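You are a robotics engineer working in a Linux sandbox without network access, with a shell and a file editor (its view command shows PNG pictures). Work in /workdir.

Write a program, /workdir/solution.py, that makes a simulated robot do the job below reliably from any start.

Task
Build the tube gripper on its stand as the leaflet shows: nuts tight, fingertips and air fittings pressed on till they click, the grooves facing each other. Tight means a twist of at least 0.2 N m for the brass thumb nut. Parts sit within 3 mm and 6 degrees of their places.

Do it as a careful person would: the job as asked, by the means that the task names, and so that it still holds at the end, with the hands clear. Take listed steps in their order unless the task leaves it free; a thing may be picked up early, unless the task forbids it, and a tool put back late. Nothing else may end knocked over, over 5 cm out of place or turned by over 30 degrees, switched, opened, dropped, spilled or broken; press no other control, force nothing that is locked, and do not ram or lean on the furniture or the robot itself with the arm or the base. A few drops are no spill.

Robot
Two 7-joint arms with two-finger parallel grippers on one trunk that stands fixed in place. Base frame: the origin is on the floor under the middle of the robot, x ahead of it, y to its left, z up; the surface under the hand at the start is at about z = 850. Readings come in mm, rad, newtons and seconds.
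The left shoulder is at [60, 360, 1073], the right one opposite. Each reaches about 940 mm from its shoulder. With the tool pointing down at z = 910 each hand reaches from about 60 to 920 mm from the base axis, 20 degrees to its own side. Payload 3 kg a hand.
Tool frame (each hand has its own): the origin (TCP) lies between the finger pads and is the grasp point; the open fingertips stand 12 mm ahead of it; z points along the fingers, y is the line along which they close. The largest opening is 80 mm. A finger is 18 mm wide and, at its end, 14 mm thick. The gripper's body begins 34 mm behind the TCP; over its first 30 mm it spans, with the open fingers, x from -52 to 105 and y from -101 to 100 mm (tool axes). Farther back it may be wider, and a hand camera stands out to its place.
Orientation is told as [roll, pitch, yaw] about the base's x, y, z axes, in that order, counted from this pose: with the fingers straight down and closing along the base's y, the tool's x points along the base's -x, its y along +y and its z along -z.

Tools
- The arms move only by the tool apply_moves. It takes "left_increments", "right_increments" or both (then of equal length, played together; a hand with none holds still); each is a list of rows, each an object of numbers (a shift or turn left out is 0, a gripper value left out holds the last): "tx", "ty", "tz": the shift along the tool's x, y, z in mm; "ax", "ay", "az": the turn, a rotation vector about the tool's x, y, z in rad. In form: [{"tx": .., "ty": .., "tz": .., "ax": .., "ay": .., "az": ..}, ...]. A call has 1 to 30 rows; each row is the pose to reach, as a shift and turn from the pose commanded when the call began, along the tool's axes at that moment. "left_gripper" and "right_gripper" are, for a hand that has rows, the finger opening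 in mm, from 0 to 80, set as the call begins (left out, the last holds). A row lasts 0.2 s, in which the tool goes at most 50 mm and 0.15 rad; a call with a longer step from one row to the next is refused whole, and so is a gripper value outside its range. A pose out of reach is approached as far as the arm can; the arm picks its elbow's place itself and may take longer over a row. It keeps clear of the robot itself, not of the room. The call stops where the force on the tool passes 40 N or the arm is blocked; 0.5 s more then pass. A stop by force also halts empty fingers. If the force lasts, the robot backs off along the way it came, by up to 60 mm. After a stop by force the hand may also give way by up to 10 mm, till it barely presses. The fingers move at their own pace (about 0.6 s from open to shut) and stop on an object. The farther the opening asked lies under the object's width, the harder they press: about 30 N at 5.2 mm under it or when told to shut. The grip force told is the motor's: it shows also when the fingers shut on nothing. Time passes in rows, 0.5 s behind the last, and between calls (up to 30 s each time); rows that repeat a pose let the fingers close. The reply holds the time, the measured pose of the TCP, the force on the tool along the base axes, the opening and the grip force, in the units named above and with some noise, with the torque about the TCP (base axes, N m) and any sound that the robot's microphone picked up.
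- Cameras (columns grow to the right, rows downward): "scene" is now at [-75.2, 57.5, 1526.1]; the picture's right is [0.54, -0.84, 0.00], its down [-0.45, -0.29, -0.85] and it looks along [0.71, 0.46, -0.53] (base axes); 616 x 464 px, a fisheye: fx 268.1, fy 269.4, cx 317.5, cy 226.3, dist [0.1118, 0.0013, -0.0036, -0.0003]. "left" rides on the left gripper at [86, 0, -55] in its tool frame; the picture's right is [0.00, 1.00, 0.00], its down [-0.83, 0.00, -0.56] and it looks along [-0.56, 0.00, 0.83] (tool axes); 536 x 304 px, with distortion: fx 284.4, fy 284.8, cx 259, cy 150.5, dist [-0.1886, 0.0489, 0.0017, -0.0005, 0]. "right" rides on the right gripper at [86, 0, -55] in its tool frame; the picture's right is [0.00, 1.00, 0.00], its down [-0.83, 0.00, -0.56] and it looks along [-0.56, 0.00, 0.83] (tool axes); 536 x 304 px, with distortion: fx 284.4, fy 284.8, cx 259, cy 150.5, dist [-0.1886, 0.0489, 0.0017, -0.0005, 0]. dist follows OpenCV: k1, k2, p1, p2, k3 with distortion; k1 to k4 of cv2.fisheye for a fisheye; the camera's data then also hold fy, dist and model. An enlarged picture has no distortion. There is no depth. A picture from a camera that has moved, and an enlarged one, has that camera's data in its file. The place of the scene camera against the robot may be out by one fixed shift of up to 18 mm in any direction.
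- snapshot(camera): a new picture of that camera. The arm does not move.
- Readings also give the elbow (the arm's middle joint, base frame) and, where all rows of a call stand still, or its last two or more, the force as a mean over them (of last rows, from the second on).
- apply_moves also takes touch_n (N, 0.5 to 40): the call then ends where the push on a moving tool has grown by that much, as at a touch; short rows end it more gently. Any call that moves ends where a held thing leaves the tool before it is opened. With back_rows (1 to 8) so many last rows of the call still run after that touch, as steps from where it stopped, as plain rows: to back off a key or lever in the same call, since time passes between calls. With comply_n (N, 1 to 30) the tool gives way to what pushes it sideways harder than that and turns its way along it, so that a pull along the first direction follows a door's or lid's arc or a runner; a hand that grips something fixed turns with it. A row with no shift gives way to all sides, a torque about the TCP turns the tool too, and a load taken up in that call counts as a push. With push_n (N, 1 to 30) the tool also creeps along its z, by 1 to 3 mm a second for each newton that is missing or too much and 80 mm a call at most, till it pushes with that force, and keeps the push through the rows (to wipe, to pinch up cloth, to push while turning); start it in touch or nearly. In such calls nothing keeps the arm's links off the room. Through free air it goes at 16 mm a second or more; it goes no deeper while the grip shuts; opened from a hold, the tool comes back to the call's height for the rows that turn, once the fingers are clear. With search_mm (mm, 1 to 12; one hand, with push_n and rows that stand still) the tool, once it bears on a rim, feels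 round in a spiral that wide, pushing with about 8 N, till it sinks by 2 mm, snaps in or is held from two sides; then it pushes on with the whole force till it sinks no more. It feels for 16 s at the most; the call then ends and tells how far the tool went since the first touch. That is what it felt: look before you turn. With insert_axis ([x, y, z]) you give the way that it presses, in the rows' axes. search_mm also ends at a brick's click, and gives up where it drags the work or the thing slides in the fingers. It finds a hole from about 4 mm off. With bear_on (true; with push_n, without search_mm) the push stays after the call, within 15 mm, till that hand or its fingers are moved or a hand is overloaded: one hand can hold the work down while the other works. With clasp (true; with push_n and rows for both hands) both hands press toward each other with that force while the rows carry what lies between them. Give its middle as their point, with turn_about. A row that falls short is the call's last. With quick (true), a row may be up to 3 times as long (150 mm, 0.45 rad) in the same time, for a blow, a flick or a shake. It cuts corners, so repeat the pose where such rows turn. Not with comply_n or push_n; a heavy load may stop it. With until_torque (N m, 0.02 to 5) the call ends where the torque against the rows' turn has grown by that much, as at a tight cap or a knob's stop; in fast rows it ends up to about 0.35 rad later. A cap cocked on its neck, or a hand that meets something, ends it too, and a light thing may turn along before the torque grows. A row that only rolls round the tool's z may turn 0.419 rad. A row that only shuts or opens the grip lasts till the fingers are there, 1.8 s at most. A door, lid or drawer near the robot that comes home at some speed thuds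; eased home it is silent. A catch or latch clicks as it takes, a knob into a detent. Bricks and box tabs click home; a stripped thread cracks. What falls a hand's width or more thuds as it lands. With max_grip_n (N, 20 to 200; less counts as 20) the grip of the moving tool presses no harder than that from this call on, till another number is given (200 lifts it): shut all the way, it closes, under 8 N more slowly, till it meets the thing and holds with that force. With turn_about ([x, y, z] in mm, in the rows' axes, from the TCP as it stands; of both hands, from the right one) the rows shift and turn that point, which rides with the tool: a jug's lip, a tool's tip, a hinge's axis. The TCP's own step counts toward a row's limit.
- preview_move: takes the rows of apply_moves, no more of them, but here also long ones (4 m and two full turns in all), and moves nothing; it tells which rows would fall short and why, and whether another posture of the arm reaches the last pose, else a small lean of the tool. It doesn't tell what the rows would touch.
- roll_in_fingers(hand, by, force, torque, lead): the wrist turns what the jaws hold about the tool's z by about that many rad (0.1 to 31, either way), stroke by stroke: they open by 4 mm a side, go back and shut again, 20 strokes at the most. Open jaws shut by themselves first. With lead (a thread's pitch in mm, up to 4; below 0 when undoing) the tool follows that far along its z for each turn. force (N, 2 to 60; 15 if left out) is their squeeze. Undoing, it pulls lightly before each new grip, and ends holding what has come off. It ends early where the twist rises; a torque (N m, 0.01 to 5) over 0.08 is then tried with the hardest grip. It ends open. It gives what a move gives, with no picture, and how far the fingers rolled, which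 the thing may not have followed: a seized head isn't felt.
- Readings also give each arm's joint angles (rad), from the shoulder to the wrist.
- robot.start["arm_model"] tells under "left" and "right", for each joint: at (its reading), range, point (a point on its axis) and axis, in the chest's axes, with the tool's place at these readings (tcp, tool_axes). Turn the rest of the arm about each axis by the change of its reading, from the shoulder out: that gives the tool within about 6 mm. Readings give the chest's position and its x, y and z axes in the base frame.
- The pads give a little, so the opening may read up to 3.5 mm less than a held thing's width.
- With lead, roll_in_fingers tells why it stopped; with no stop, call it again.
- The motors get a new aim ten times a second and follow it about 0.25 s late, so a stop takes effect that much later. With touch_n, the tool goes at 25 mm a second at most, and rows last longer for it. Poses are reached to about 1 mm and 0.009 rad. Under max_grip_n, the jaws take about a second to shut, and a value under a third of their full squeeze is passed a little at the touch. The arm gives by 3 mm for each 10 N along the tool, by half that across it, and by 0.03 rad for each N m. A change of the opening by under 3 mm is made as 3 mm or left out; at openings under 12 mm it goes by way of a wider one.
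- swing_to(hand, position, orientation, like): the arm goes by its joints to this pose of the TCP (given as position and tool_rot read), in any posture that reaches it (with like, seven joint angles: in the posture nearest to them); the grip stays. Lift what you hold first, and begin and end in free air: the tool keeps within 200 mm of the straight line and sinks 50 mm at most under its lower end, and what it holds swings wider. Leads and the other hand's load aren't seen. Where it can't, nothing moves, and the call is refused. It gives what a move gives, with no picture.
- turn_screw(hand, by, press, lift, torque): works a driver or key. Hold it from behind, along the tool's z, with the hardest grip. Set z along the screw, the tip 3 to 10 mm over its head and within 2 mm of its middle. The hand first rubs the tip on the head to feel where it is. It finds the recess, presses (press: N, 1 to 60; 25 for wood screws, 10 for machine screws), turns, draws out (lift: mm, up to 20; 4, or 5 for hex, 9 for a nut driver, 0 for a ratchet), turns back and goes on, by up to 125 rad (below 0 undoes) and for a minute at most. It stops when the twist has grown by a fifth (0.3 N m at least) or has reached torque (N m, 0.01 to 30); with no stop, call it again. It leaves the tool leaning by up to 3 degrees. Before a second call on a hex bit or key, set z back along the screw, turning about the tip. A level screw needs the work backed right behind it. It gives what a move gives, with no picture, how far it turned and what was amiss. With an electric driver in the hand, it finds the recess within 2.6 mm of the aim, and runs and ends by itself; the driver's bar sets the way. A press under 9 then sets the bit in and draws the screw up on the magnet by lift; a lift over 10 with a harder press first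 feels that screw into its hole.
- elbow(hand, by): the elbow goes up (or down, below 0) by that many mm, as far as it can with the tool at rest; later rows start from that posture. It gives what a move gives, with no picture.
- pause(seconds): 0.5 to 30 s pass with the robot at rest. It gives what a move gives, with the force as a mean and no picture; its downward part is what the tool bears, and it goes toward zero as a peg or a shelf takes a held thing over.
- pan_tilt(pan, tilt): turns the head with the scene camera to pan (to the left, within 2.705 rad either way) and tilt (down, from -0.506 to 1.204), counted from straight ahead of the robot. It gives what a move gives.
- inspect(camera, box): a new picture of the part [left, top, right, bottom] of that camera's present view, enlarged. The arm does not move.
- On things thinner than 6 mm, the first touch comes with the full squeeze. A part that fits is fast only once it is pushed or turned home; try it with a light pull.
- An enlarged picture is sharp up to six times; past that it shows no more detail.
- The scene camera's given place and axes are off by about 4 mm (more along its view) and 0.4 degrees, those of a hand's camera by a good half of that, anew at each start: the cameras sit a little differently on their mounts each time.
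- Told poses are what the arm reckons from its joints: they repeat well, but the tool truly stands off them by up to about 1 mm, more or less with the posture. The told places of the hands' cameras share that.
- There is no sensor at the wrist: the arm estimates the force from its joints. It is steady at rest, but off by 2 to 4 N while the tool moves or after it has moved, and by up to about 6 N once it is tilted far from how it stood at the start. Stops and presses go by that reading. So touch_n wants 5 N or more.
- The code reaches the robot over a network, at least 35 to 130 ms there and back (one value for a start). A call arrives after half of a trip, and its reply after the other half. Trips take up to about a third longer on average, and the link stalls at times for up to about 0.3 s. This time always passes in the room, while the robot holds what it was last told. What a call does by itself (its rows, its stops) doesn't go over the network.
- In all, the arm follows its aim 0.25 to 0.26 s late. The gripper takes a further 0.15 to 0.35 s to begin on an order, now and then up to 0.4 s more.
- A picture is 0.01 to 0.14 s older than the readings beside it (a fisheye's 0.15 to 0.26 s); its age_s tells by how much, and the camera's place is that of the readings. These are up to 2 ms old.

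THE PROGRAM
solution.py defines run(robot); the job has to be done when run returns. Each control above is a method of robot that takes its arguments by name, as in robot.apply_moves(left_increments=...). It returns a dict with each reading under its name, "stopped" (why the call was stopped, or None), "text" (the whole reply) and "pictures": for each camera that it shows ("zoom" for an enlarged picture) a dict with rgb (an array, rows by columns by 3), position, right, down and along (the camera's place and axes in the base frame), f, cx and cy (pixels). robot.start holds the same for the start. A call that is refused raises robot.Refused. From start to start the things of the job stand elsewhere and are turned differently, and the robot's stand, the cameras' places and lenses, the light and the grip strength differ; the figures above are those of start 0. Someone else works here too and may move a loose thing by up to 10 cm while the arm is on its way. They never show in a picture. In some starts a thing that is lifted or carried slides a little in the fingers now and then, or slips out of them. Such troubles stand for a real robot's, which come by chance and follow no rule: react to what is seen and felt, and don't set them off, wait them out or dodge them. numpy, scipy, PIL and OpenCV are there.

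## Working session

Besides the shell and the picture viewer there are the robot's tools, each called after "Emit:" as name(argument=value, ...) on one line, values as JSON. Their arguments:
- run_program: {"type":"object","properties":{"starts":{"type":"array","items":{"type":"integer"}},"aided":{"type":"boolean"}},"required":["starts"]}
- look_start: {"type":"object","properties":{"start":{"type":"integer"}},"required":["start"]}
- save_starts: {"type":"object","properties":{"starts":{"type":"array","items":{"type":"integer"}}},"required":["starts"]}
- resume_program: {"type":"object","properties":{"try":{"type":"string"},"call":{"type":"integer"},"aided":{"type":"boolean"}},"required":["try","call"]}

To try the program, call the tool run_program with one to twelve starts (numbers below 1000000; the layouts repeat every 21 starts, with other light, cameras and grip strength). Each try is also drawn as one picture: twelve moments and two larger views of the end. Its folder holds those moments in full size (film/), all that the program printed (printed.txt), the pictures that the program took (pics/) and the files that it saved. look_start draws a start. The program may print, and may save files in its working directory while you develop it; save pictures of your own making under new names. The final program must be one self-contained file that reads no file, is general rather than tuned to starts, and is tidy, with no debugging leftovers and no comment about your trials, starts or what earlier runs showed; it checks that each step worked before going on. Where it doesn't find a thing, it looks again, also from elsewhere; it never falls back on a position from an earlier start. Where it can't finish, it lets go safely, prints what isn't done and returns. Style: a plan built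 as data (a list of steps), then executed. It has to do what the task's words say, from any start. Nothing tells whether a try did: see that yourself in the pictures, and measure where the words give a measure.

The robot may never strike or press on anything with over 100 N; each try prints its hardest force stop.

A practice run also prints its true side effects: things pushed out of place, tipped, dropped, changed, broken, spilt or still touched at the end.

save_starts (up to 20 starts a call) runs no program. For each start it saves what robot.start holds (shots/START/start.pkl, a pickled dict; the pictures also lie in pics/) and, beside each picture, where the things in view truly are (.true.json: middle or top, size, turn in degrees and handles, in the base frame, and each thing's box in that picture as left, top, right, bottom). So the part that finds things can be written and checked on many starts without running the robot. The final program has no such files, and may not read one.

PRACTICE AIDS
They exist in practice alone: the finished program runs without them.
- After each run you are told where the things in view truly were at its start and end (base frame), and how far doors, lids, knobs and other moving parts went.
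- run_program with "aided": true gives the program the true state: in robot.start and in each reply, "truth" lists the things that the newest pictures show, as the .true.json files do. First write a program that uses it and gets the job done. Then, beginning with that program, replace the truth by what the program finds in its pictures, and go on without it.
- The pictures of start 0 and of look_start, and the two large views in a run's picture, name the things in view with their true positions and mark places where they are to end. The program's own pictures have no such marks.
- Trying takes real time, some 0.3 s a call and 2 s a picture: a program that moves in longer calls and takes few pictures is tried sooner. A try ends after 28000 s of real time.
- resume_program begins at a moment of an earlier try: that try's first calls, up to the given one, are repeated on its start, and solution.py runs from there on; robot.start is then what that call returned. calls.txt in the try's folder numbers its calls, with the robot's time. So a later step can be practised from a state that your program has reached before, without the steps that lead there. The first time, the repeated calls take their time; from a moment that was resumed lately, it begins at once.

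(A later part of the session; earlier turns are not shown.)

```bash
cd /workdir; python3 -c "
import json,glob,pickle
for s in range(20):
    T={}
    for c in ['scene','left','right']:
        for t in json.load(open(f'shots/{s}/pics/000_{c}.true.json'))['things']:
            T[(t['name'],tuple(t['centre']))]=t
    d=pickle.load(open(f'shots/{s}/start.pkl','rb'))
    print('START',s,d['left_position'],d['right_position'],d['head pan, tilt'],d['chest position'])
    for k in sorted(T):
        t=T[k]; print('   ',t['name'],t['centre'],t['size'],t['yaw'],t['tilt'],t['foot_top_z'],{a:b for a,b in t.items() if a not in ('name','centre','size','yaw','tilt','foot_top_z','box')} or '')
"
```

```text
START 0 [469.7, 247.7, 1175.2] [634.9, -280.0, 1104.4] [0.574, 0.56] [-0.1, -0.0, 1073.2]
    air fitting [683.0, 88.0, 865.0] [14.0, 14.0, 28.0] 68.0 91 [858.0, 872.0] 
    air fitting [850.0, -146.0, 865.0] [14.0, 14.0, 28.0] -94.0 91 [858.0, 872.0] 
    brass thumb nut [798.0, -124.0, 866.0] [26.0, 26.0, 16.0] 55.0 0 [858.0, 874.0] 
    brass thumb nut [879.0, 154.0, 866.0] [26.0, 26.0, 16.0] 101.0 0 [858.0, 874.0] 
    gripper body [840.0, 390.0, 891.0] [144.0, 76.0, 67.0] -22.0 0 [858.0, 925.0] 
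    gripper finger [609.0, 423.0, 877.0] [56.0, 18.0, 54.0] 99.0 0 [850.0, 904.0] 
    gripper finger [660.0, 144.0, 885.0] [56.0, 18.0, 54.0] 121.0 0 [858.0, 912.0] 
    grooved fingertip [761.0, 18.0, 869.0] [19.0, 20.0, 22.0] -174.0 0 [858.0, 880.0] 
    grooved fingertip [786.0, -53.0, 869.0] [19.0, 20.0, 22.0] -79.0 0 [858.0, 880.0] 
    jaw sensor [619.0, -85.0, 871.0] [14.0, 14.0, 43.0] -56.0 0 [850.0, 893.0] 
    jaw sensor [739.0, -145.0, 879.0] [14.0, 14.0, 43.0] -31.0 0 [858.0, 901.0] 
    service stand [782.0, 154.0, 873.0] [190.0, 115.0, 30.0] -89.0 0 [858.0, 888.0] 
START 1 [483.2, 183.2, 1205.7] [558.9, -241.1, 1204.5] [-0.098, 0.71] [-0.0, 0.0, 1072.9]
    air fitting [566.0, -186.0, 865.0] [14.0, 14.0, 28.0] 48.0 91 [858.0, 872.0] 
    air fitting [595.0, -250.0, 857.0] [14.0, 14.0, 28.0] 160.0 91 [850.0, 864.0] 
    brass thumb nut [640.0, -73.0, 866.0] [26.0, 26.0, 16.0] -81.0 0 [858.0, 874.0] 
    brass thumb nut [836.0, -67.0, 858.0] [26.0, 26.0, 16.0] 110.0 0 [850.0, 866.0] 
    gripper body [738.0, 354.0, 891.0] [144.0, 76.0, 67.0] -148.0 0 [858.0, 925.0] 
    gripper finger [493.0, 350.0, 859.0] [56.0, 18.0, 54.0] 111.0 90 [850.0, 868.0] 
    gripper finger [588.0, 243.0, 885.0] [56.0, 18.0, 54.0] 40.0 0 [858.0, 912.0] 
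    gripper kit board [656.0, 109.0, 860.0] [620.0, 250.0, 20.0] -91.0 0 [850.0, 870.0] 
    grooved fingertip [757.0, 89.0, 869.0] [19.0, 20.0, 22.0] 102.0 0 [858.0, 880.0] 
    grooved fingertip [774.0, -1.0, 869.0] [19.0, 20.0, 22.0] 106.0 0 [858.0, 880.0] 
    jaw sensor [538.0, 69.0, 879.0] [14.0, 14.0, 43.0] -136.0 0 [858.0, 901.0] 
    jaw sensor [551.0, -133.0, 879.0] [14.0, 14.0, 43.0] -109.0 0 [858.0, 901.0] 
    service stand [664.0, 109.0, 873.0] [190.0, 115.0, 30.0] -91.0 0 [858.0, 888.0] 
START 2 [551.5, 336.4, 1141.2] [542.0, -150.1, 1160.4] [0.042, 0.784] [-0.1, -0.1, 1073.0]
    air fitting [558.0, 109.0, 865.0] [14.0, 14.0, 28.0] 161.0 91 [858.0, 872.0] 
    air fitting [577.0, -174.0, 857.0] [14.0, 14.0, 28.0] -107.0 91 [849.0, 865.0] 
    blank tube [571.0, 576.0, 905.0] [12.0, 12.0, 100.0] -90.0 1 [855.0, 955.0] 
    brass thumb nut [769.0, -47.0, 866.0] [26.0, 26.0, 16.0] 77.0 0 [858.0, 874.0] 
    brass thumb nut [787.0, 146.0, 866.0] [26.0, 26.0, 16.0] 4.0 0 [858.0, 874.0] 
    glass test tube [597.0, 627.0, 905.0] [12.0, 12.0, 100.0] -90.0 1 [855.0, 955.0] 
    gripper body [747.0, 385.0, 891.0] [144.0, 76.0, 67.0] 73.0 0 [858.0, 925.0] 
    gripper finger [593.0, 281.0, 885.0] [56.0, 18.0, 54.0] -31.0 0 [858.0, 912.0] 
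    gripper finger [607.0, 344.0, 885.0] [56.0, 18.0, 54.0] 59.0 0 [858.0, 912.0] 
    gripper kit board [668.0, 143.0, 860.0] [620.0, 250.0, 20.0] -93.0 0 [850.0, 870.0] 
    grooved fingertip [641.0, -105.0, 869.0] [19.0, 20.0, 22.0] 54.0 0 [858.0, 880.0] 
    grooved fingertip [684.0, -13.0, 869.0] [19.0, 20.0, 22.0] 35.0 0 [858.0, 880.0] 
    jaw sensor [547.0, 27.0, 879.0] [14.0, 14.0, 43.0] -43.0 0 [858.0, 901.0] 
    jaw sensor [621.0, -252.0, 871.0] [14.0, 14.0, 43.0] 56.0 0 [850.0, 893.0] 
    sample tube [571.0, 628.0, 905.0] [12.0, 12.0, 100.0] -90.0 1 [855.0, 955.0] 
    service stand [676.0, 143.0, 873.0] [190.0, 115.0, 30.0] -93.0 0 [858.0, 888.0] 
START 3 [467.6, 286.2, 1130.7] [498.0, -182.4, 1124.4] [0.11, 0.85] [-0.0, 0.2, 1073.1]
    air fitting [624.0, -198.0, 857.0] [14.0, 14.0, 28.0] 23.0 91 [847.0, 867.0] 
    air fitting [715.0, -187.0, 857.0] [14.0, 14.0, 28.0] -32.0 91 [847.0, 866.0] 
    blank tube [571.0, 626.0, 905.0] [12.0, 12.0, 100.0] -90.0 1 [855.0, 955.0] 
    brass thumb nut [662.0, -114.0, 866.0] [26.0, 26.0, 16.0] 5.0 0 [858.0, 874.0] 
    brass thumb nut [797.0, 264.0, 866.0] [26.0, 26.0, 16.0] -126.0 0 [858.0, 874.0] 
    gripper body [719.0, 440.0, 891.0] [144.0, 76.0, 67.0] 68.0 0 [858.0, 925.0] 
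    gripper finger [552.0, 356.0, 885.0] [56.0, 18.0, 54.0] 88.0 0 [858.0, 912.0] 
    gripper finger [564.0, 137.0, 885.0] [56.0, 18.0, 54.0] -98.0 0 [858.0, 912.0] 
    gripper kit board [675.0, 139.0, 860.0] [620.0, 250.0, 20.0] -90.0 0 [850.0, 870.0] 
    grooved fingertip [706.0, -125.0, 869.0] [19.0, 20.0, 22.0] 99.0 0 [858.0, 880.0] 
    grooved fingertip [799.0, -53.0, 869.0] [19.0, 20.0, 22.0] 74.0 0 [858.0, 880.0] 
    jaw sensor [518.0, 44.0, 871.0] [14.0, 14.0, 43.0] -133.0 0 [850.0, 893.0] 
    jaw sensor [528.0, 87.0, 871.0] [14.0, 14.0, 43.0] -98.0 0 [850.0, 893.0] 
    service stand [683.0, 139.0, 873.0] [190.0, 115.0, 30.0] -90.0 0 [858.0, 888.0] 
START 4 [553.5, 208.3, 1158.1] [482.8, -181.0, 1187.9] [-0.035, 0.829] [0.1, -0.0, 1073.1]
    air fitting [499.0, 43.0, 865.0] [14.0, 14.0, 28.0] 72.0 91 [857.0, 873.0] 
    air fitting [523.0, -329.0, 857.0] [14.0, 14.0, 28.0] 92.0 91 [848.0, 866.0] 
    blank tube [521.0, 526.0, 905.0] [12.0, 12.0, 100.0] -90.0 1 [855.0, 955.0] 
    brass thumb nut [686.0, -215.0, 866.0] [26.0, 26.0, 16.0] 178.0 0 [858.0, 874.0] 
    brass thumb nut [769.0, -215.0, 858.0] [26.0, 26.0, 16.0] -44.0 0 [850.0, 866.0] 
    gripper body [648.0, 242.0, 891.0] [144.0, 76.0, 67.0] 69.0 0 [858.0, 925.0] 
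    gripper finger [476.0, -67.0, 885.0] [56.0, 18.0, 54.0] -78.0 0 [858.0, 912.0] 
    gripper finger [528.0, 440.0, 877.0] [56.0, 18.0, 54.0] 4.0 0 [850.0, 904.0] 
    gripper kit board [596.0, 52.0, 860.0] [620.0, 250.0, 20.0] -91.0 0 [850.0, 870.0] 
    gripper leaflet [887.0, 111.0, 983.0] [420.0, 193.0, 265.0] -87.0 0 [850.0, 1115.0] 
    grooved fingertip [638.0, -228.0, 869.0] [19.0, 20.0, 22.0] 60.0 0 [858.0, 880.0] 
    grooved fingertip [642.0, -109.0, 869.0] [19.0, 20.0, 22.0] 82.0 0 [858.0, 880.0] 
    jaw sensor [488.0, -163.0, 879.0] [14.0, 14.0, 43.0] -118.0 0 [858.0, 901.0] 
    jaw sensor [517.0, 87.0, 879.0] [14.0, 14.0, 43.0] -5.0 0 [858.0, 901.0] 
    lab beaker [680.0, 540.0, 897.0] [75.0, 71.0, 95.0] -70.0 0 [850.0, 945.0] 
    service stand [604.0, 52.0, 873.0] [190.0, 115.0, 30.0] -91.0 0 [858.0, 888.0] 
START 5 [519.6, 148.9, 1100.0] [478.5, -241.3, 1196.4] [0.108, 0.684] [0.1, -0.0, 1073.0]
    air fitting [474.0, 32.0, 859.0] [14.0, 14.0, 28.0] -162.0 61 [845.0, 873.0] 
    air fitting [588.0, 180.0, 865.0] [14.0, 14.0, 28.0] 36.0 91 [857.0, 873.0] 
    brass thumb nut [668.0, -133.0, 866.0] [26.0, 26.0, 16.0] -153.0 0 [858.0, 874.0] 
    brass thumb nut [731.0, -13.0, 866.0] [26.0, 26.0, 16.0] -135.0 0 [858.0, 874.0] 
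    gripper body [654.0, 308.0, 891.0] [144.0, 76.0, 67.0] -61.0 0 [858.0, 925.0] 
    gripper finger [513.0, 264.0, 885.0] [56.0, 18.0, 54.0] 91.0 0 [858.0, 912.0] 
    gripper finger [521.0, 162.0, 885.0] [56.0, 18.0, 54.0] 117.0 0 [858.0, 912.0] 
    gripper kit board [610.0, 60.0, 860.0] [620.0, 250.0, 20.0] -90.0 0 [850.0, 870.0] 
    gripper leaflet [892.0, 125.0, 983.0] [420.0, 193.0, 265.0] -95.0 0 [850.0, 1115.0] 
    grooved fingertip [668.0, -229.0, 869.0] [19.0, 20.0, 22.0] -166.0 0 [858.0, 880.0] 
    grooved fingertip [727.0, 95.0, 869.0] [19.0, 20.0, 22.0] -79.0 0 [858.0, 880.0] 
    jaw sensor [500.0, -132.0, 879.0] [14.0, 14.0, 43.0] -114.0 0 [858.0, 901.0] 
    jaw sensor [720.0, -232.0, 879.0] [14.0, 14.0, 43.0] 144.0 0 [858.0, 901.0] 
    service stand [618.0, 60.0, 873.0] [190.0, 115.0, 30.0] -90.0 0 [858.0, 888.0] 
START 6 [515.5, 183.3, 1137.3] [585.5, -242.7, 1172.5] [0.199, 0.696] [-0.1, -0.1, 1073.0]
    air fitting [510.0, 139.0, 857.0] [14.0, 14.0, 28.0] 6.0 91 [850.0, 864.0] 
    air fitting [565.0, -154.0, 865.0] [14.0, 14.0, 28.0] 92.0 91 [858.0, 872.0] 
    blank tube [571.0, 426.0, 905.0] [12.0, 12.0, 100.0] -90.0 1 [855.0, 955.0] 
    brass thumb nut [679.0, -281.0, 866.0] [26.0, 26.0, 16.0] 83.0 0 [858.0, 874.0] 
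    brass thumb nut [831.0, -290.0, 858.0] [26.0, 26.0, 16.0] 116.0 0 [850.0, 866.0] 
    glass test tube [597.0, 477.0, 905.0] [12.0, 12.0, 100.0] -90.0 1 [855.0, 955.0] 
    gripper body [729.0, 152.0, 891.0] [144.0, 76.0, 67.0] -70.0 0 [858.0, 925.0] 
    gripper finger [513.0, 227.0, 877.0] [56.0, 18.0, 54.0] 77.0 0 [850.0, 904.0] 
    gripper finger [600.0, 332.0, 877.0] [56.0, 18.0, 54.0] 33.0 0 [850.0, 904.0] 
    gripper kit board [660.0, -40.0, 860.0] [620.0, 250.0, 20.0] -90.0 0 [850.0, 870.0] 
    grooved fingertip [771.0, 13.0, 869.0] [19.0, 20.0, 22.0] 99.0 0 [858.0, 880.0] 
    grooved fingertip [816.0, -73.0, 861.0] [19.0, 20.0, 22.0] 108.0 0 [850.0, 872.0] 
    jaw sensor [553.0, -1.0, 879.0] [14.0, 14.0, 43.0] 167.0 0 [858.0, 901.0] 
    jaw sensor [593.0, -348.0, 879.0] [14.0, 14.0, 43.0] 40.0 0 [858.0, 901.0] 
    sample tube [571.0, 478.0, 905.0] [12.0, 12.0, 100.0] -90.0 1 [855.0, 955.0] 
    service stand [668.0, -40.0, 873.0] [190.0, 115.0, 30.0] -90.0 0 [858.0, 888.0] 
START 7 [557.9, 206.3, 1185.7] [566.8, -315.7, 1140.9] [-0.19, 0.834] [0.0, 0.0, 1073.0]
    air fitting [632.0, 147.0, 865.0] [14.0, 14.0, 28.0] -20.0 91 [857.0, 873.0] 
    air fitting [705.0, -236.0, 865.0] [14.0, 14.0, 28.0] 45.0 91 [857.0, 873.0] 
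    blank tube [621.0, 526.0, 905.0] [12.0, 12.0, 100.0] -90.0 1 [855.0, 955.0] 
    brass thumb nut [817.0, 90.0, 866.0] [26.0, 26.0, 16.0] 1.0 0 [858.0, 874.0] 
    brass thumb nut [832.0, -25.0, 866.0] [26.0, 26.0, 16.0] -50.0 0 [858.0, 874.0] 
    gripper body [793.0, 365.0, 891.0] [144.0, 76.0, 67.0] -79.0 0 [858.0, 925.0] 
    gripper finger [552.0, 175.0, 859.0] [56.0, 18.0, 54.0] 86.0 90 [850.0, 868.0] 
    gripper finger [582.0, 334.0, 886.0] [56.0, 18.0, 54.0] 29.0 24 [850.0, 922.0] 
    gripper kit board [710.0, 60.0, 860.0] [620.0, 250.0, 20.0] -90.0 0 [850.0, 870.0] 
    grooved fingertip [799.0, -93.0, 869.0] [19.0, 20.0, 22.0] 85.0 0 [858.0, 880.0] 
    grooved fingertip [823.0, -177.0, 869.0] [19.0, 20.0, 22.0] 25.0 0 [858.0, 880.0] 
    jaw sensor [643.0, -313.0, 871.0] [14.0, 14.0, 43.0] -155.0 0 [850.0, 893.0] 
    jaw sensor [689.0, -184.0, 879.0] [14.0, 14.0, 43.0] -14.0 0 [858.0, 901.0] 
    service stand [718.0, 60.0, 873.0] [190.0, 115.0, 30.0] -90.0 0 [858.0, 888.0] 
START 8 [579.6, 284.4, 1175.9] [636.1, -112.4, 1104.3] [0.312, 0.77] [0.1, 0.1, 1072.9]
    air fitting [552.0, -140.0, 857.0] [14.0, 14.0, 28.0] 22.0 91 [850.0, 864.0] 
    air fitting [603.0, -96.0, 865.0] [14.0, 14.0, 28.0] -17.0 91 [858.0, 872.0] 
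    brass thumb nut [635.0, 373.0, 866.0] [26.0, 26.0, 16.0] 129.0 0 [858.0, 874.0] 
    brass thumb nut [765.0, 252.0, 858.0] [26.0, 26.0, 16.0] 16.0 0 [850.0, 866.0] 
    gripper body [699.0, 487.0, 891.0] [144.0, 76.0, 67.0] -96.0 0 [858.0, 925.0] 
    gripper finger [486.0, 328.0, 885.0] [56.0, 18.0, 54.0] -93.0 0 [858.0, 912.0] 
    gripper finger [501.0, 463.0, 885.0] [56.0, 18.0, 54.0] 123.0 0 [858.0, 912.0] 
    gripper kit board [610.0, 210.0, 860.0] [620.0, 250.0, 20.0] -90.0 0 [850.0, 870.0] 
    gripper leaflet [902.0, 296.0, 983.0] [420.0, 193.0, 265.0] -90.0 0 [850.0, 1115.0] 
    grooved fingertip [754.0, -79.0, 859.0] [19.0, 20.0, 22.0] 91.0 90 [850.0, 869.0] 
    grooved fingertip [770.0, 67.0, 861.0] [19.0, 20.0, 22.0] 115.0 0 [850.0, 872.0] 
    jaw sensor [486.0, -29.0, 879.0] [14.0, 14.0, 43.0] 17.0 0 [858.0, 901.0] 
    jaw sensor [575.0, 31.0, 879.0] [14.0, 14.0, 43.0] -137.0 0 [858.0, 901.0] 
    service stand [618.0, 210.0, 873.0] [190.0, 115.0, 30.0] -90.0 0 [858.0, 888.0] 
START 9 [547.2, 314.5, 1193.8] [502.7, -131.2, 1188.1] [0.346, 0.901] [0.0, 0.0, 1073.2]
    air fitting [527.0, -113.0, 857.0] [14.0, 14.0, 28.0] 158.0 91 [849.0, 865.0] 
    air fitting [554.0, 251.0, 865.0] [14.0, 14.0, 28.0] -33.0 91 [858.0, 872.0] 
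    brass thumb nut [654.0, 40.0, 866.0] [26.0, 26.0, 16.0] 72.0 0 [858.0, 874.0] 
    brass thumb nut [780.0, -50.0, 866.0] [26.0, 26.0, 16.0] -52.0 0 [858.0, 874.0] 
    gripper body [692.0, 486.0, 891.0] [144.0, 76.0, 67.0] -10.0 0 [858.0, 925.0] 
    gripper finger [539.0, 468.0, 885.0] [56.0, 18.0, 54.0] 141.0 0 [858.0, 912.0] 
    gripper finger [568.0, 551.0, 877.0] [56.0, 18.0, 54.0] 145.0 0 [850.0, 904.0] 
    gripper kit board [655.0, 188.0, 860.0] [620.0, 250.0, 20.0] -88.0 0 [850.0, 870.0] 
    grooved fingertip [811.0, 45.0, 860.0] [19.0, 20.0, 22.0] -28.0 90 [850.0, 869.0] 
    grooved fingertip [811.0, 94.0, 859.0] [19.0, 20.0, 22.0] -178.0 90 [850.0, 869.0] 
    jaw sensor [614.0, -104.0, 879.0] [14.0, 14.0, 43.0] -145.0 0 [858.0, 901.0] 
    jaw sensor [637.0, -36.0, 879.0] [14.0, 14.0, 43.0] -111.0 0 [858.0, 901.0] 
    service stand [663.0, 188.0, 873.0] [190.0, 115.0, 30.0] -88.0 0 [858.0, 888.0] 
START 10 [542.4, 398.1, 1181.4] [408.5, -41.1, 1111.5] [0.454, 0.543] [0.0, -0.1, 1072.9]
    air fitting [549.0, -85.0, 865.0] [14.0, 14.0, 28.0] -160.0 91 [858.0, 872.0] 
    air fitting [605.0, -92.0, 865.0] [14.0, 14.0, 28.0] 50.0 91 [858.0, 872.0] 
    blank tube [521.0, 676.0, 905.0] [12.0, 12.0, 100.0] -90.0 1 [855.0, 955.0] 
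    brass thumb nut [635.0, -14.0, 866.0] [26.0, 26.0, 16.0] 47.0 0 [858.0, 874.0] 
    brass thumb nut [704.0, -43.0, 866.0] [26.0, 26.0, 16.0] -19.0 0 [858.0, 874.0] 
    glass test tube [547.0, 727.0, 905.0] [12.0, 12.0, 100.0] -90.0 1 [855.0, 955.0] 
    gripper body [694.0, 405.0, 891.0] [144.0, 76.0, 67.0] -170.0 0 [858.0, 925.0] 
    gripper finger [490.0, 511.0, 885.0] [56.0, 18.0, 54.0] 120.0 0 [858.0, 912.0] 
    gripper finger [508.0, 210.0, 885.0] [56.0, 18.0, 54.0] -160.0 0 [858.0, 912.0] 
    gripper kit board [610.0, 210.0, 860.0] [620.0, 250.0, 20.0] -90.0 0 [850.0, 870.0] 
    grooved fingertip [603.0, 40.0, 869.0] [19.0, 20.0, 22.0] -44.0 0 [858.0, 880.0] 
    grooved fingertip [782.0, -77.0, 861.0] [19.0, 20.0, 22.0] -26.0 0 [850.0, 872.0] 
    jaw sensor [470.0, -11.0, 871.0] [14.0, 14.0, 43.0] -21.0 0 [850.0, 893.0] 
    jaw sensor [509.0, 266.0, 879.0] [14.0, 14.0, 43.0] -46.0 0 [858.0, 901.0] 
    lab beaker [680.0, 690.0, 897.0] [75.0, 71.0, 95.0] -70.0 0 [850.0, 945.0] 
    service stand [618.0, 210.0, 873.0] [190.0, 115.0, 30.0] -90.0 0 [858.0, 888.0] 
START 11 [595.2, 233.7, 1132.2] [537.3, -257.9, 1180.2] [-0.019, 0.668] [0.1, 0.1, 1073.1]
    air fitting [514.0, -56.0, 857.0] [14.0, 14.0, 28.0] 28.0 91 [850.0, 864.0] 
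    air fitting [627.0, -301.0, 857.0] [14.0, 14.0, 28.0] 116.0 91 [850.0, 864.0] 
    blank tube [571.0, 526.0, 905.0] [12.0, 12.0, 100.0] -90.0 1 [855.0, 955.0] 
    brass thumb nut [732.0, -220.0, 866.0] [26.0, 26.0, 16.0] -56.0 0 [858.0, 874.0] 
    brass thumb nut [823.0, -163.0, 858.0] [26.0, 26.0, 16.0] -13.0 0 [850.0, 866.0] 
    gripper body [686.0, 398.0, 889.0] [144.0, 76.0, 67.0] -169.0 6 [850.0, 927.0] 
    gripper finger [564.0, 271.0, 885.0] [56.0, 18.0, 54.0] -127.0 0 [858.0, 912.0] 
    gripper finger [568.0, 57.0, 885.0] [56.0, 18.0, 54.0] 3.0 0 [858.0, 912.0] 
    gripper kit board [660.0, 60.0, 860.0] [620.0, 250.0, 20.0] -90.0 0 [850.0, 870.0] 
    gripper leaflet [937.0, 104.0, 983.0] [420.0, 193.0, 265.0] -86.0 0 [850.0, 1115.0] 
    grooved fingertip [778.0, -61.0, 869.0] [19.0, 20.0, 22.0] -63.0 0 [858.0, 880.0] 
    grooved fingertip [803.0, 81.0, 860.0] [19.0, 20.0, 22.0] 76.0 90 [850.0, 870.0] 
    jaw sensor [553.0, 114.0, 879.0] [14.0, 14.0, 43.0] -116.0 0 [858.0, 901.0] 
    jaw sensor [724.0, -290.0, 871.0] [14.0, 14.0, 43.0] -44.0 0 [850.0, 893.0] 
    lab beaker [730.0, 540.0, 897.0] [75.0, 71.0, 95.0] -70.0 0 [850.0, 945.0] 
    service stand [668.0, 60.0, 873.0] [190.0, 115.0, 30.0] -90.0 0 [858.0, 888.0] 
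START 12 [606.4, 344.9, 1123.8] [603.4, -291.6, 1154.7] [0.466, 0.74] [0.1, -0.0, 1073.2]
    air fitting [549.0, 216.0, 865.0] [14.0, 14.0, 28.0] -46.0 91 [857.0, 873.0] 
    air fitting [724.0, -262.0, 865.0] [14.0, 14.0, 28.0] -52.0 91 [857.0, 873.0] 
    blank tube [571.0, 526.0, 905.0] [12.0, 12.0, 100.0] -90.0 1 [855.0, 955.0] 
    brass thumb nut [737.0, -202.0, 866.0] [26.0, 26.0, 16.0] -107.0 0 [858.0, 874.0] 
    brass thumb nut [761.0, -155.0, 866.0] [26.0, 26.0, 16.0] 15.0 0 [858.0, 874.0] 
    glass test tube [597.0, 577.0, 905.0] [12.0, 12.0, 100.0] -90.0 1 [855.0, 955.0] 
    gripper body [704.0, 247.0, 891.0] [144.0, 76.0, 67.0] 16.0 0 [858.0, 925.0] 
    gripper finger [551.0, 155.0, 885.0] [56.0, 18.0, 54.0] 29.0 0 [858.0, 912.0] 
    gripper finger [654.0, 428.0, 877.0] [56.0, 18.0, 54.0] -143.0 0 [850.0, 904.0] 
    grooved fingertip [741.0, 137.0, 869.0] [19.0, 20.0, 22.0] -53.0 0 [858.0, 880.0] 
    grooved fingertip [784.0, -2.0, 860.0] [19.0, 20.0, 22.0] 0.0 90 [850.0, 869.0] 
    jaw sensor [550.0, -122.0, 879.0] [14.0, 14.0, 43.0] -146.0 0 [858.0, 901.0] 
    jaw sensor [616.0, -204.0, 879.0] [14.0, 14.0, 43.0] -57.0 0 [858.0, 901.0] 
    lab beaker [730.0, 540.0, 897.0] [75.0, 71.0, 95.0] -70.0 0 [850.0, 945.0] 
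    sample tube [571.0, 578.0, 905.0] [12.0, 12.0, 100.0] -90.0 1 [855.0, 955.0] 
    service stand [653.0, 45.0, 873.0] [190.0, 115.0, 30.0] -90.0 0 [858.0, 888.0] 
START 13 [589.1, 181.2, 1155.2] [587.2, -288.8, 1196.0] [0.042, 0.663] [-0.1, -0.1, 1073.1]
    air fitting [513.0, 7.0, 857.0] [14.0, 14.0, 28.0] 16.0 91 [850.0, 864.0] 
    air fitting [549.0, -270.0, 857.0] [14.0, 14.0, 28.0] -148.0 91 [850.0, 864.0] 
    brass thumb nut [789.0, 12.0, 866.0] [26.0, 26.0, 16.0] -80.0 0 [858.0, 874.0] 
    brass thumb nut [807.0, 63.0, 863.0] [26.0, 26.0, 16.0] 86.0 90 [844.0, 881.0] 
    gripper body [748.0, 347.0, 891.0] [144.0, 76.0, 67.0] 118.0 0 [858.0, 925.0] 
    gripper finger [551.0, 220.0, 885.0] [56.0, 18.0, 54.0] 147.0 0 [858.0, 912.0] 
    gripper finger [629.0, 272.0, 885.0] [56.0, 18.0, 54.0] 166.0 0 [858.0, 912.0] 
    gripper kit board [666.0, 75.0, 860.0] [620.0, 250.0, 20.0] -91.0 0 [850.0, 870.0] 
    gripper leaflet [950.0, 117.0, 983.0] [420.0, 193.0, 265.0] -91.0 0 [850.0, 1115.0] 
    grooved fingertip [716.0, -142.0, 869.0] [19.0, 20.0, 22.0] -32.0 0 [858.0, 880.0] 
    grooved fingertip [815.0, -77.0, 860.0] [19.0, 20.0, 22.0] 62.0 90 [850.0, 870.0] 
    jaw sensor [516.0, -121.0, 871.0] [14.0, 14.0, 43.0] -123.0 0 [850.0, 893.0] 
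    jaw sensor [637.0, -199.0, 879.0] [14.0, 14.0, 43.0] 139.0 0 [858.0, 901.0] 
    service stand [674.0, 75.0, 873.0] [190.0, 115.0, 30.0] -91.0 0 [858.0, 888.0] 
START 14 [508.5, 351.3, 1166.8] [597.1, -184.2, 1119.8] [-0.127, 0.84] [-0.1, -0.0, 1072.8]
    air fitting [521.0, 30.0, 865.0] [14.0, 14.0, 28.0] 57.0 91 [858.0, 872.0] 
    air fitting [596.0, -140.0, 865.0] [14.0, 14.0, 28.0] 130.0 91 [858.0, 872.0] 
    blank tube [521.0, 626.0, 905.0] [12.0, 12.0, 100.0] -90.0 1 [855.0, 955.0] 
    brass thumb nut [696.0, -126.0, 866.0] [26.0, 26.0, 16.0] 9.0 0 [858.0, 874.0] 
    brass thumb nut [710.0, 260.0, 866.0] [26.0, 26.0, 16.0] -98.0 0 [858.0, 874.0] 
    glass test tube [547.0, 677.0, 905.0] [12.0, 12.0, 100.0] -90.0 1 [855.0, 955.0] 
    gripper body [731.0, 416.0, 891.0] [144.0, 76.0, 67.0] -88.0 0 [858.0, 925.0] 
    gripper finger [472.0, 336.0, 877.0] [56.0, 18.0, 54.0] -96.0 0 [850.0, 904.0] 
    gripper finger [557.0, 409.0, 885.0] [56.0, 18.0, 54.0] -55.0 0 [858.0, 912.0] 
    gripper kit board [616.0, 158.0, 860.0] [620.0, 250.0, 20.0] -89.0 0 [850.0, 870.0] 
    grooved fingertip [728.0, -52.0, 869.0] [19.0, 20.0, 22.0] -176.0 0 [858.0, 880.0] 
    grooved fingertip [763.0, 2.0, 860.0] [19.0, 20.0, 22.0] 62.0 90 [850.0, 870.0] 
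    jaw sensor [527.0, -54.0, 879.0] [14.0, 14.0, 43.0] -128.0 0 [858.0, 901.0] 
    jaw sensor [527.0, 175.0, 879.0] [14.0, 14.0, 43.0] 156.0 0 [858.0, 901.0] 
    sample tube [521.0, 678.0, 905.0] [12.0, 12.0, 100.0] -90.0 1 [855.0, 955.0] 
    service stand [624.0, 158.0, 873.0] [190.0, 115.0, 30.0] -89.0 0 [858.0, 888.0] 
START 15 [474.2, 261.6, 1193.2] [658.4, -171.6, 1164.1] [0.344, 0.827] [-0.0, 0.1, 1073.2]
    air fitting [523.0, 54.0, 865.0] [14.0, 14.0, 28.0] -7.0 91 [857.0, 873.0] 
    air fitting [526.0, 150.0, 865.0] [14.0, 14.0, 28.0] -61.0 91 [857.0, 873.0] 
    brass thumb nut [661.0, -39.0, 866.0] [26.0, 26.0, 16.0] -149.0 0 [858.0, 874.0] 
    brass thumb nut [756.0, 202.0, 858.0] [26.0, 26.0, 16.0] -4.0 0 [850.0, 866.0] 
    gripper body [684.0, 463.0, 891.0] [144.0, 76.0, 67.0] 51.0 0 [858.0, 925.0] 
    gripper finger [424.0, 378.0, 859.0] [56.0, 18.0, 54.0] 144.0 90 [850.0, 868.0] 
    gripper finger [453.0, 246.0, 877.0] [56.0, 18.0, 54.0] -147.0 0 [850.0, 904.0] 
    gripper kit board [610.0, 160.0, 860.0] [620.0, 250.0, 20.0] -90.0 0 [850.0, 870.0] 
    grooved fingertip [720.0, 34.0, 869.0] [19.0, 20.0, 22.0] -47.0 0 [858.0, 880.0] 
    grooved fingertip [761.0, -74.0, 861.0] [19.0, 20.0, 22.0] -150.0 0 [850.0, 872.0] 
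    jaw sensor [464.0, 32.0, 871.0] [14.0, 14.0, 43.0] -7.0 0 [850.0, 893.0] 
    jaw sensor [537.0, -130.0, 879.0] [14.0, 14.0, 43.0] -8.0 0 [858.0, 901.0] 
    service stand [618.0, 160.0, 873.0] [190.0, 115.0, 30.0] -90.0 0 [858.0, 888.0] 
START 16 [587.9, 289.7, 1142.2] [562.7, -179.8, 1159.3] [0.265, 0.578] [-0.0, 0.0, 1072.8]
    air fitting [550.0, 13.0, 865.0] [14.0, 14.0, 28.0] 18.0 91 [857.0, 873.0] 
    air fitting [571.0, 64.0, 865.0] [14.0, 14.0, 28.0] 46.0 91 [857.0, 873.0] 
    blank tube [571.0, 576.0, 905.0] [12.0, 12.0, 100.0] -90.0 1 [855.0, 955.0] 
    brass thumb nut [668.0, -60.0, 866.0] [26.0, 26.0, 16.0] -72.0 0 [858.0, 874.0] 
    brass thumb nut [813.0, -101.0, 858.0] [26.0, 26.0, 16.0] 48.0 0 [850.0, 866.0] 
    glass test tube [597.0, 627.0, 905.0] [12.0, 12.0, 100.0] -90.0 1 [855.0, 955.0] 
    gripper body [712.0, 421.0, 890.0] [144.0, 76.0, 67.0] -177.0 10 [850.0, 929.0] 
    gripper finger [549.0, 322.0, 885.0] [56.0, 18.0, 54.0] -162.0 0 [858.0, 912.0] 
    gripper finger [586.0, 392.0, 885.0] [56.0, 18.0, 54.0] -8.0 0 [858.0, 912.0] 
    gripper kit board [669.0, 96.0, 860.0] [620.0, 250.0, 20.0] -89.0 0 [850.0, 870.0] 
    grooved fingertip [754.0, -106.0, 869.0] [19.0, 20.0, 22.0] 96.0 0 [858.0, 880.0] 
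    grooved fingertip [787.0, 136.0, 869.0] [19.0, 20.0, 22.0] 30.0 0 [858.0, 880.0] 
    jaw sensor [515.0, -62.0, 871.0] [14.0, 14.0, 43.0] -38.0 0 [850.0, 893.0] 
    jaw sensor [568.0, 178.0, 879.0] [14.0, 14.0, 43.0] 38.0 0 [858.0, 901.0] 
    lab beaker [730.0, 590.0, 897.0] [75.0, 71.0, 95.0] -70.0 0 [850.0, 945.0] 
    service stand [677.0, 97.0, 873.0] [190.0, 115.0, 30.0] -89.0 0 [858.0, 888.0] 
START 17 [515.8, 275.5, 1136.8] [565.4, -235.4, 1167.9] [0.25, 0.503] [-0.1, 0.0, 1073.1]
    air fitting [486.0, -124.0, 857.0] [14.0, 14.0, 28.0] 33.0 91 [849.0, 865.0] 
    air fitting [616.0, 21.0, 865.0] [14.0, 14.0, 28.0] -164.0 91 [858.0, 872.0] 
    brass thumb nut [729.0, 89.0, 866.0] [26.0, 26.0, 16.0] -108.0 0 [858.0, 874.0] 
    brass thumb nut [865.0, -3.0, 863.0] [26.0, 26.0, 16.0] -95.0 90 [847.0, 878.0] 
    gripper body [786.0, 461.0, 891.0] [144.0, 76.0, 67.0] 44.0 0 [858.0, 925.0] 
    gripper finger [585.0, 524.0, 859.0] [56.0, 18.0, 54.0] 65.0 90 [850.0, 868.0] 
    gripper finger [630.0, 305.0, 885.0] [56.0, 18.0, 54.0] 93.0 0 [858.0, 912.0] 
    gripper kit board [733.0, 214.0, 860.0] [620.0, 250.0, 20.0] -92.0 0 [850.0, 870.0] 
    grooved fingertip [728.0, 4.0, 869.0] [19.0, 20.0, 22.0] -103.0 0 [858.0, 880.0] 
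    grooved fingertip [762.0, 40.0, 869.0] [19.0, 20.0, 22.0] 144.0 0 [858.0, 880.0] 
    jaw sensor [570.0, 86.0, 871.0] [14.0, 14.0, 43.0] 26.0 0 [850.0, 893.0] 
    jaw sensor [742.0, -93.0, 879.0] [14.0, 14.0, 43.0] -29.0 0 [858.0, 901.0] 
    service stand [741.0, 213.0, 873.0] [190.0, 115.0, 30.0] -92.0 0 [858.0, 888.0] 
START 18 [532.1, 350.9, 1204.1] [620.5, -133.0, 1208.6] [0.178, 0.808] [0.0, -0.0, 1073.0]
    air fitting [508.0, 5.0, 857.0] [14.0, 14.0, 28.0] 161.0 91 [847.0, 866.0] 
    air fitting [553.0, 288.0, 865.0] [14.0, 14.0, 28.0] 8.0 91 [857.0, 873.0] 
    blank tube [571.0, 626.0, 905.0] [12.0, 12.0, 100.0] -90.0 1 [855.0, 955.0] 
    brass thumb nut [742.0, 177.0, 866.0] [26.0, 26.0, 16.0] -174.0 0 [858.0, 874.0] 
    brass thumb nut [777.0, -2.0, 861.0] [26.0, 26.0, 16.0] -53.0 41 [843.0, 879.0] 
    gripper body [707.0, 436.0, 891.0] [144.0, 76.0, 67.0] -123.0 0 [858.0, 925.0] 
    gripper finger [541.0, 155.0, 885.0] [56.0, 18.0, 54.0] 127.0 0 [858.0, 912.0] 
    gripper finger [557.0, 463.0, 885.0] [56.0, 18.0, 54.0] -5.0 0 [858.0, 912.0] 
    gripper kit board [644.0, 188.0, 860.0] [620.0, 250.0, 20.0] -90.0 0 [850.0, 870.0] 
    grooved fingertip [643.0, -6.0, 869.0] [19.0, 20.0, 22.0] -92.0 0 [858.0, 880.0] 
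    grooved fingertip [800.0, 216.0, 861.0] [19.0, 20.0, 22.0] 69.0 0 [850.0, 872.0] 
    jaw sensor [565.0, 85.0, 879.0] [14.0, 14.0, 43.0] 155.0 0 [858.0, 901.0] 
    jaw sensor [610.0, -88.0, 879.0] [14.0, 14.0, 43.0] -114.0 0 [858.0, 901.0] 
    sample tube [571.0, 678.0, 905.0] [12.0, 12.0, 100.0] -90.0 1 [855.0, 955.0] 
    service stand [652.0, 188.0, 873.0] [190.0, 115.0, 30.0] -90.0 0 [858.0, 888.0] 
START 19 [537.4, 218.9, 1185.7] [589.8, -210.2, 1127.4] [-0.098, 0.532] [0.2, 0.1, 1073.0]
    air fitting [512.0, -100.0, 865.0] [14.0, 14.0, 28.0] 27.0 91 [858.0, 872.0] 
    air fitting [534.0, 220.0, 865.0] [14.0, 14.0, 28.0] -57.0 91 [858.0, 872.0] 
    brass thumb nut [760.0, -9.0, 858.0] [26.0, 26.0, 16.0] -34.0 0 [850.0, 866.0] 
    brass thumb nut [777.0, -101.0, 858.0] [26.0, 26.0, 16.0] 25.0 0 [850.0, 866.0] 
    gripper body [609.0, 357.0, 891.0] [144.0, 76.0, 67.0] 65.0 0 [858.0, 925.0] 
    gripper finger [508.0, 86.0, 885.0] [56.0, 18.0, 54.0] -103.0 0 [858.0, 912.0] 
    gripper finger [638.0, 532.0, 877.0] [56.0, 18.0, 54.0] 21.0 0 [850.0, 904.0] 
    gripper kit board [610.0, 160.0, 860.0] [620.0, 250.0, 20.0] -90.0 0 [850.0, 870.0] 
    gripper leaflet [903.0, 239.0, 983.0] [420.0, 193.0, 265.0] -90.0 0 [850.0, 1115.0] 
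    grooved fingertip [690.0, -100.0, 869.0] [19.0, 20.0, 22.0] 25.0 0 [858.0, 880.0] 
    grooved fingertip [766.0, 167.0, 861.0] [19.0, 20.0, 22.0] 105.0 0 [850.0, 872.0] 
    jaw sensor [577.0, -198.0, 871.0] [14.0, 14.0, 43.0] 51.0 0 [850.0, 893.0] 
    jaw sensor [584.0, -18.0, 879.0] [14.0, 14.0, 43.0] 78.0 0 [858.0, 901.0] 
    service stand [618.0, 160.0, 873.0] [190.0, 115.0, 30.0] -90.0 0 [858.0, 888.0] 
```

```bash
cd /workdir; python3 -c "
import numpy, scipy, cv2, PIL; print(numpy.__version__, scipy.__version__, cv2.__version__, PIL.__version__)
import pickle, numpy as np
from PIL import Image
ims=[pickle.load(open(f'shots/{s}/start.pkl','rb'))['pictures']['scene']['rgb'] for s in range(20)]
for k in range(2):
    W=Image.new('RGB',(616*3,464*3))
    for i in range(9):
        W.paste(Image.fromarray(ims[k*9+i]),(616*(i%3),464*(i//3)))
    W.save(f'/tmp/m{k}.png')
"; python3 -c "import matplotlib" ; python3 -c "import numba"; which gcc
```

```text
2.3.5 1.16.1 4.12.0 12.3.0Traceback (most recent call last):
  File "<string>", line 1, in <module>
    import matplotlib
ModuleNotFoundError: No module named 'matplotlib'
Traceback (most recent call last):
  File "<string>", line 1, in <module>
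    import numba
ModuleNotFoundError: No module named 'numba'
which: no gcc in (/usr/local/sbin:/usr/local/bin:/usr/sbin:/usr/bin:/sbin:/bin)
```

View /tmp/m0.png

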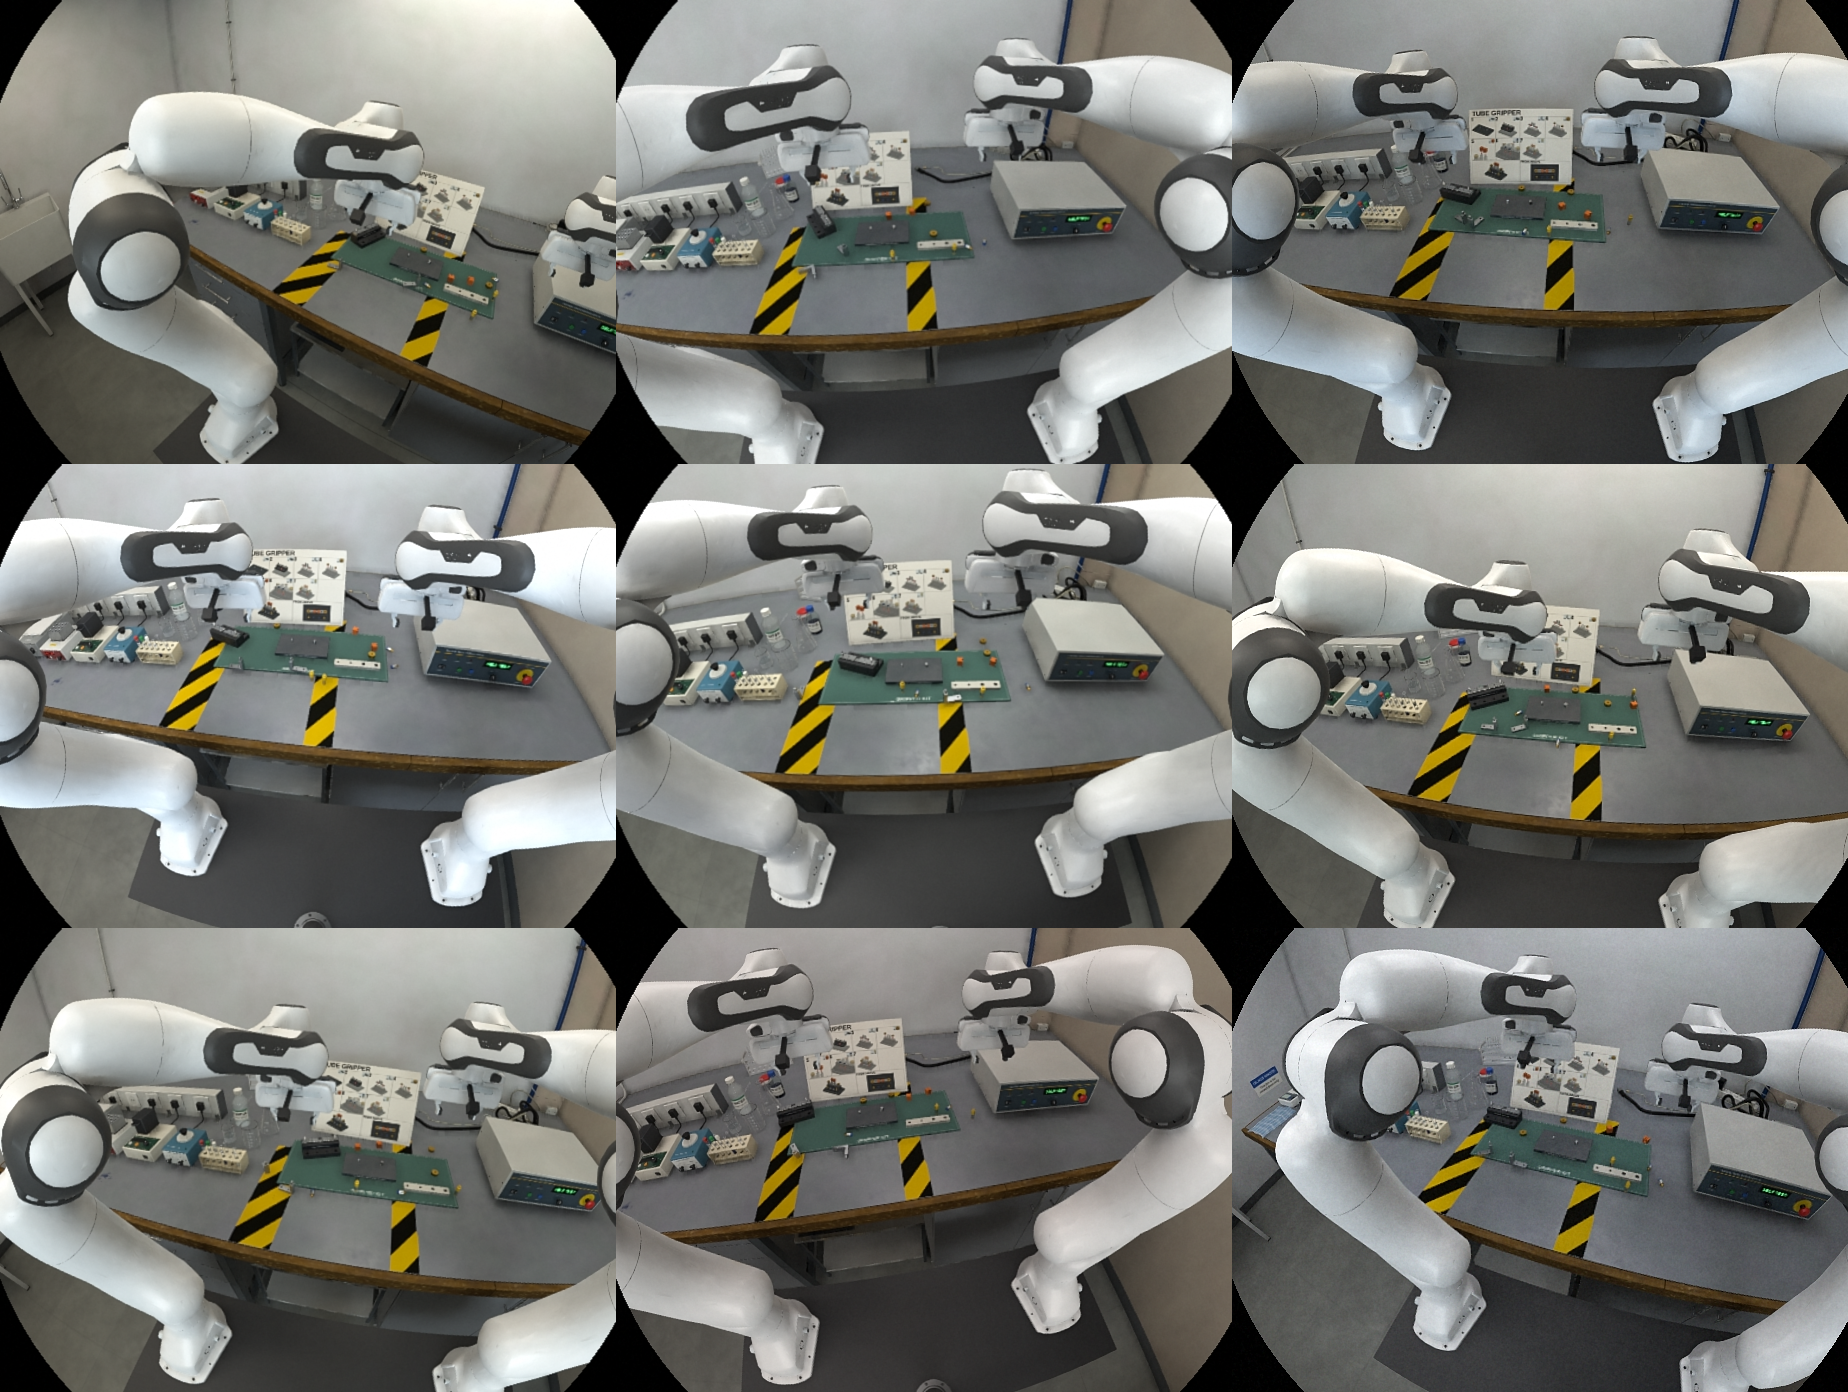

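```bash
cd /workdir; cat > solution.py <<'EOF'
import numpy as np, pickle, os
from scipy.spatial.transform import Rotation as Rot
from PIL import Image
R0=np.diag([-1.,1,-1])
def run(robot):
    s=robot.start
    print([m for m in dir(robot) if not m.startswith('_')])
    print(os.getcwd())
    r=robot.swing_to(hand='left',position=[480,480,1200],orientation=[0,0,0]); print(r['text'])
    r=robot.swing_to(hand='right',position=[480,-380,1200],orientation=[0,0,0]); print(r['text'])
    r=robot.pan_tilt(pan=0.05,tilt=0.55); print(r['text'], r['pictures'].keys())
    r=robot.inspect(camera='scene',box=[220,150,390,290]); print(r['text'], {k:(v if k!='rgb' else v.shape) for k,v in r['pictures']['zoom'].items()})
    r=robot.swing_to(hand='left',position=[680,110,1130],orientation=[0,-0.45,0]); print(r['text'])
    r=robot.snapshot(camera='left'); print(r['text'])
    for b in ([0,0,268,152],[268,0,536,152],[0,152,268,304],[268,152,536,304]):
        r=robot.inspect(camera='left',box=b); print(r['text'], {k:(v if k!='rgb' else v.shape) for k,v in r['pictures']['zoom'].items()})
EOF
```

```text
(no output)
```

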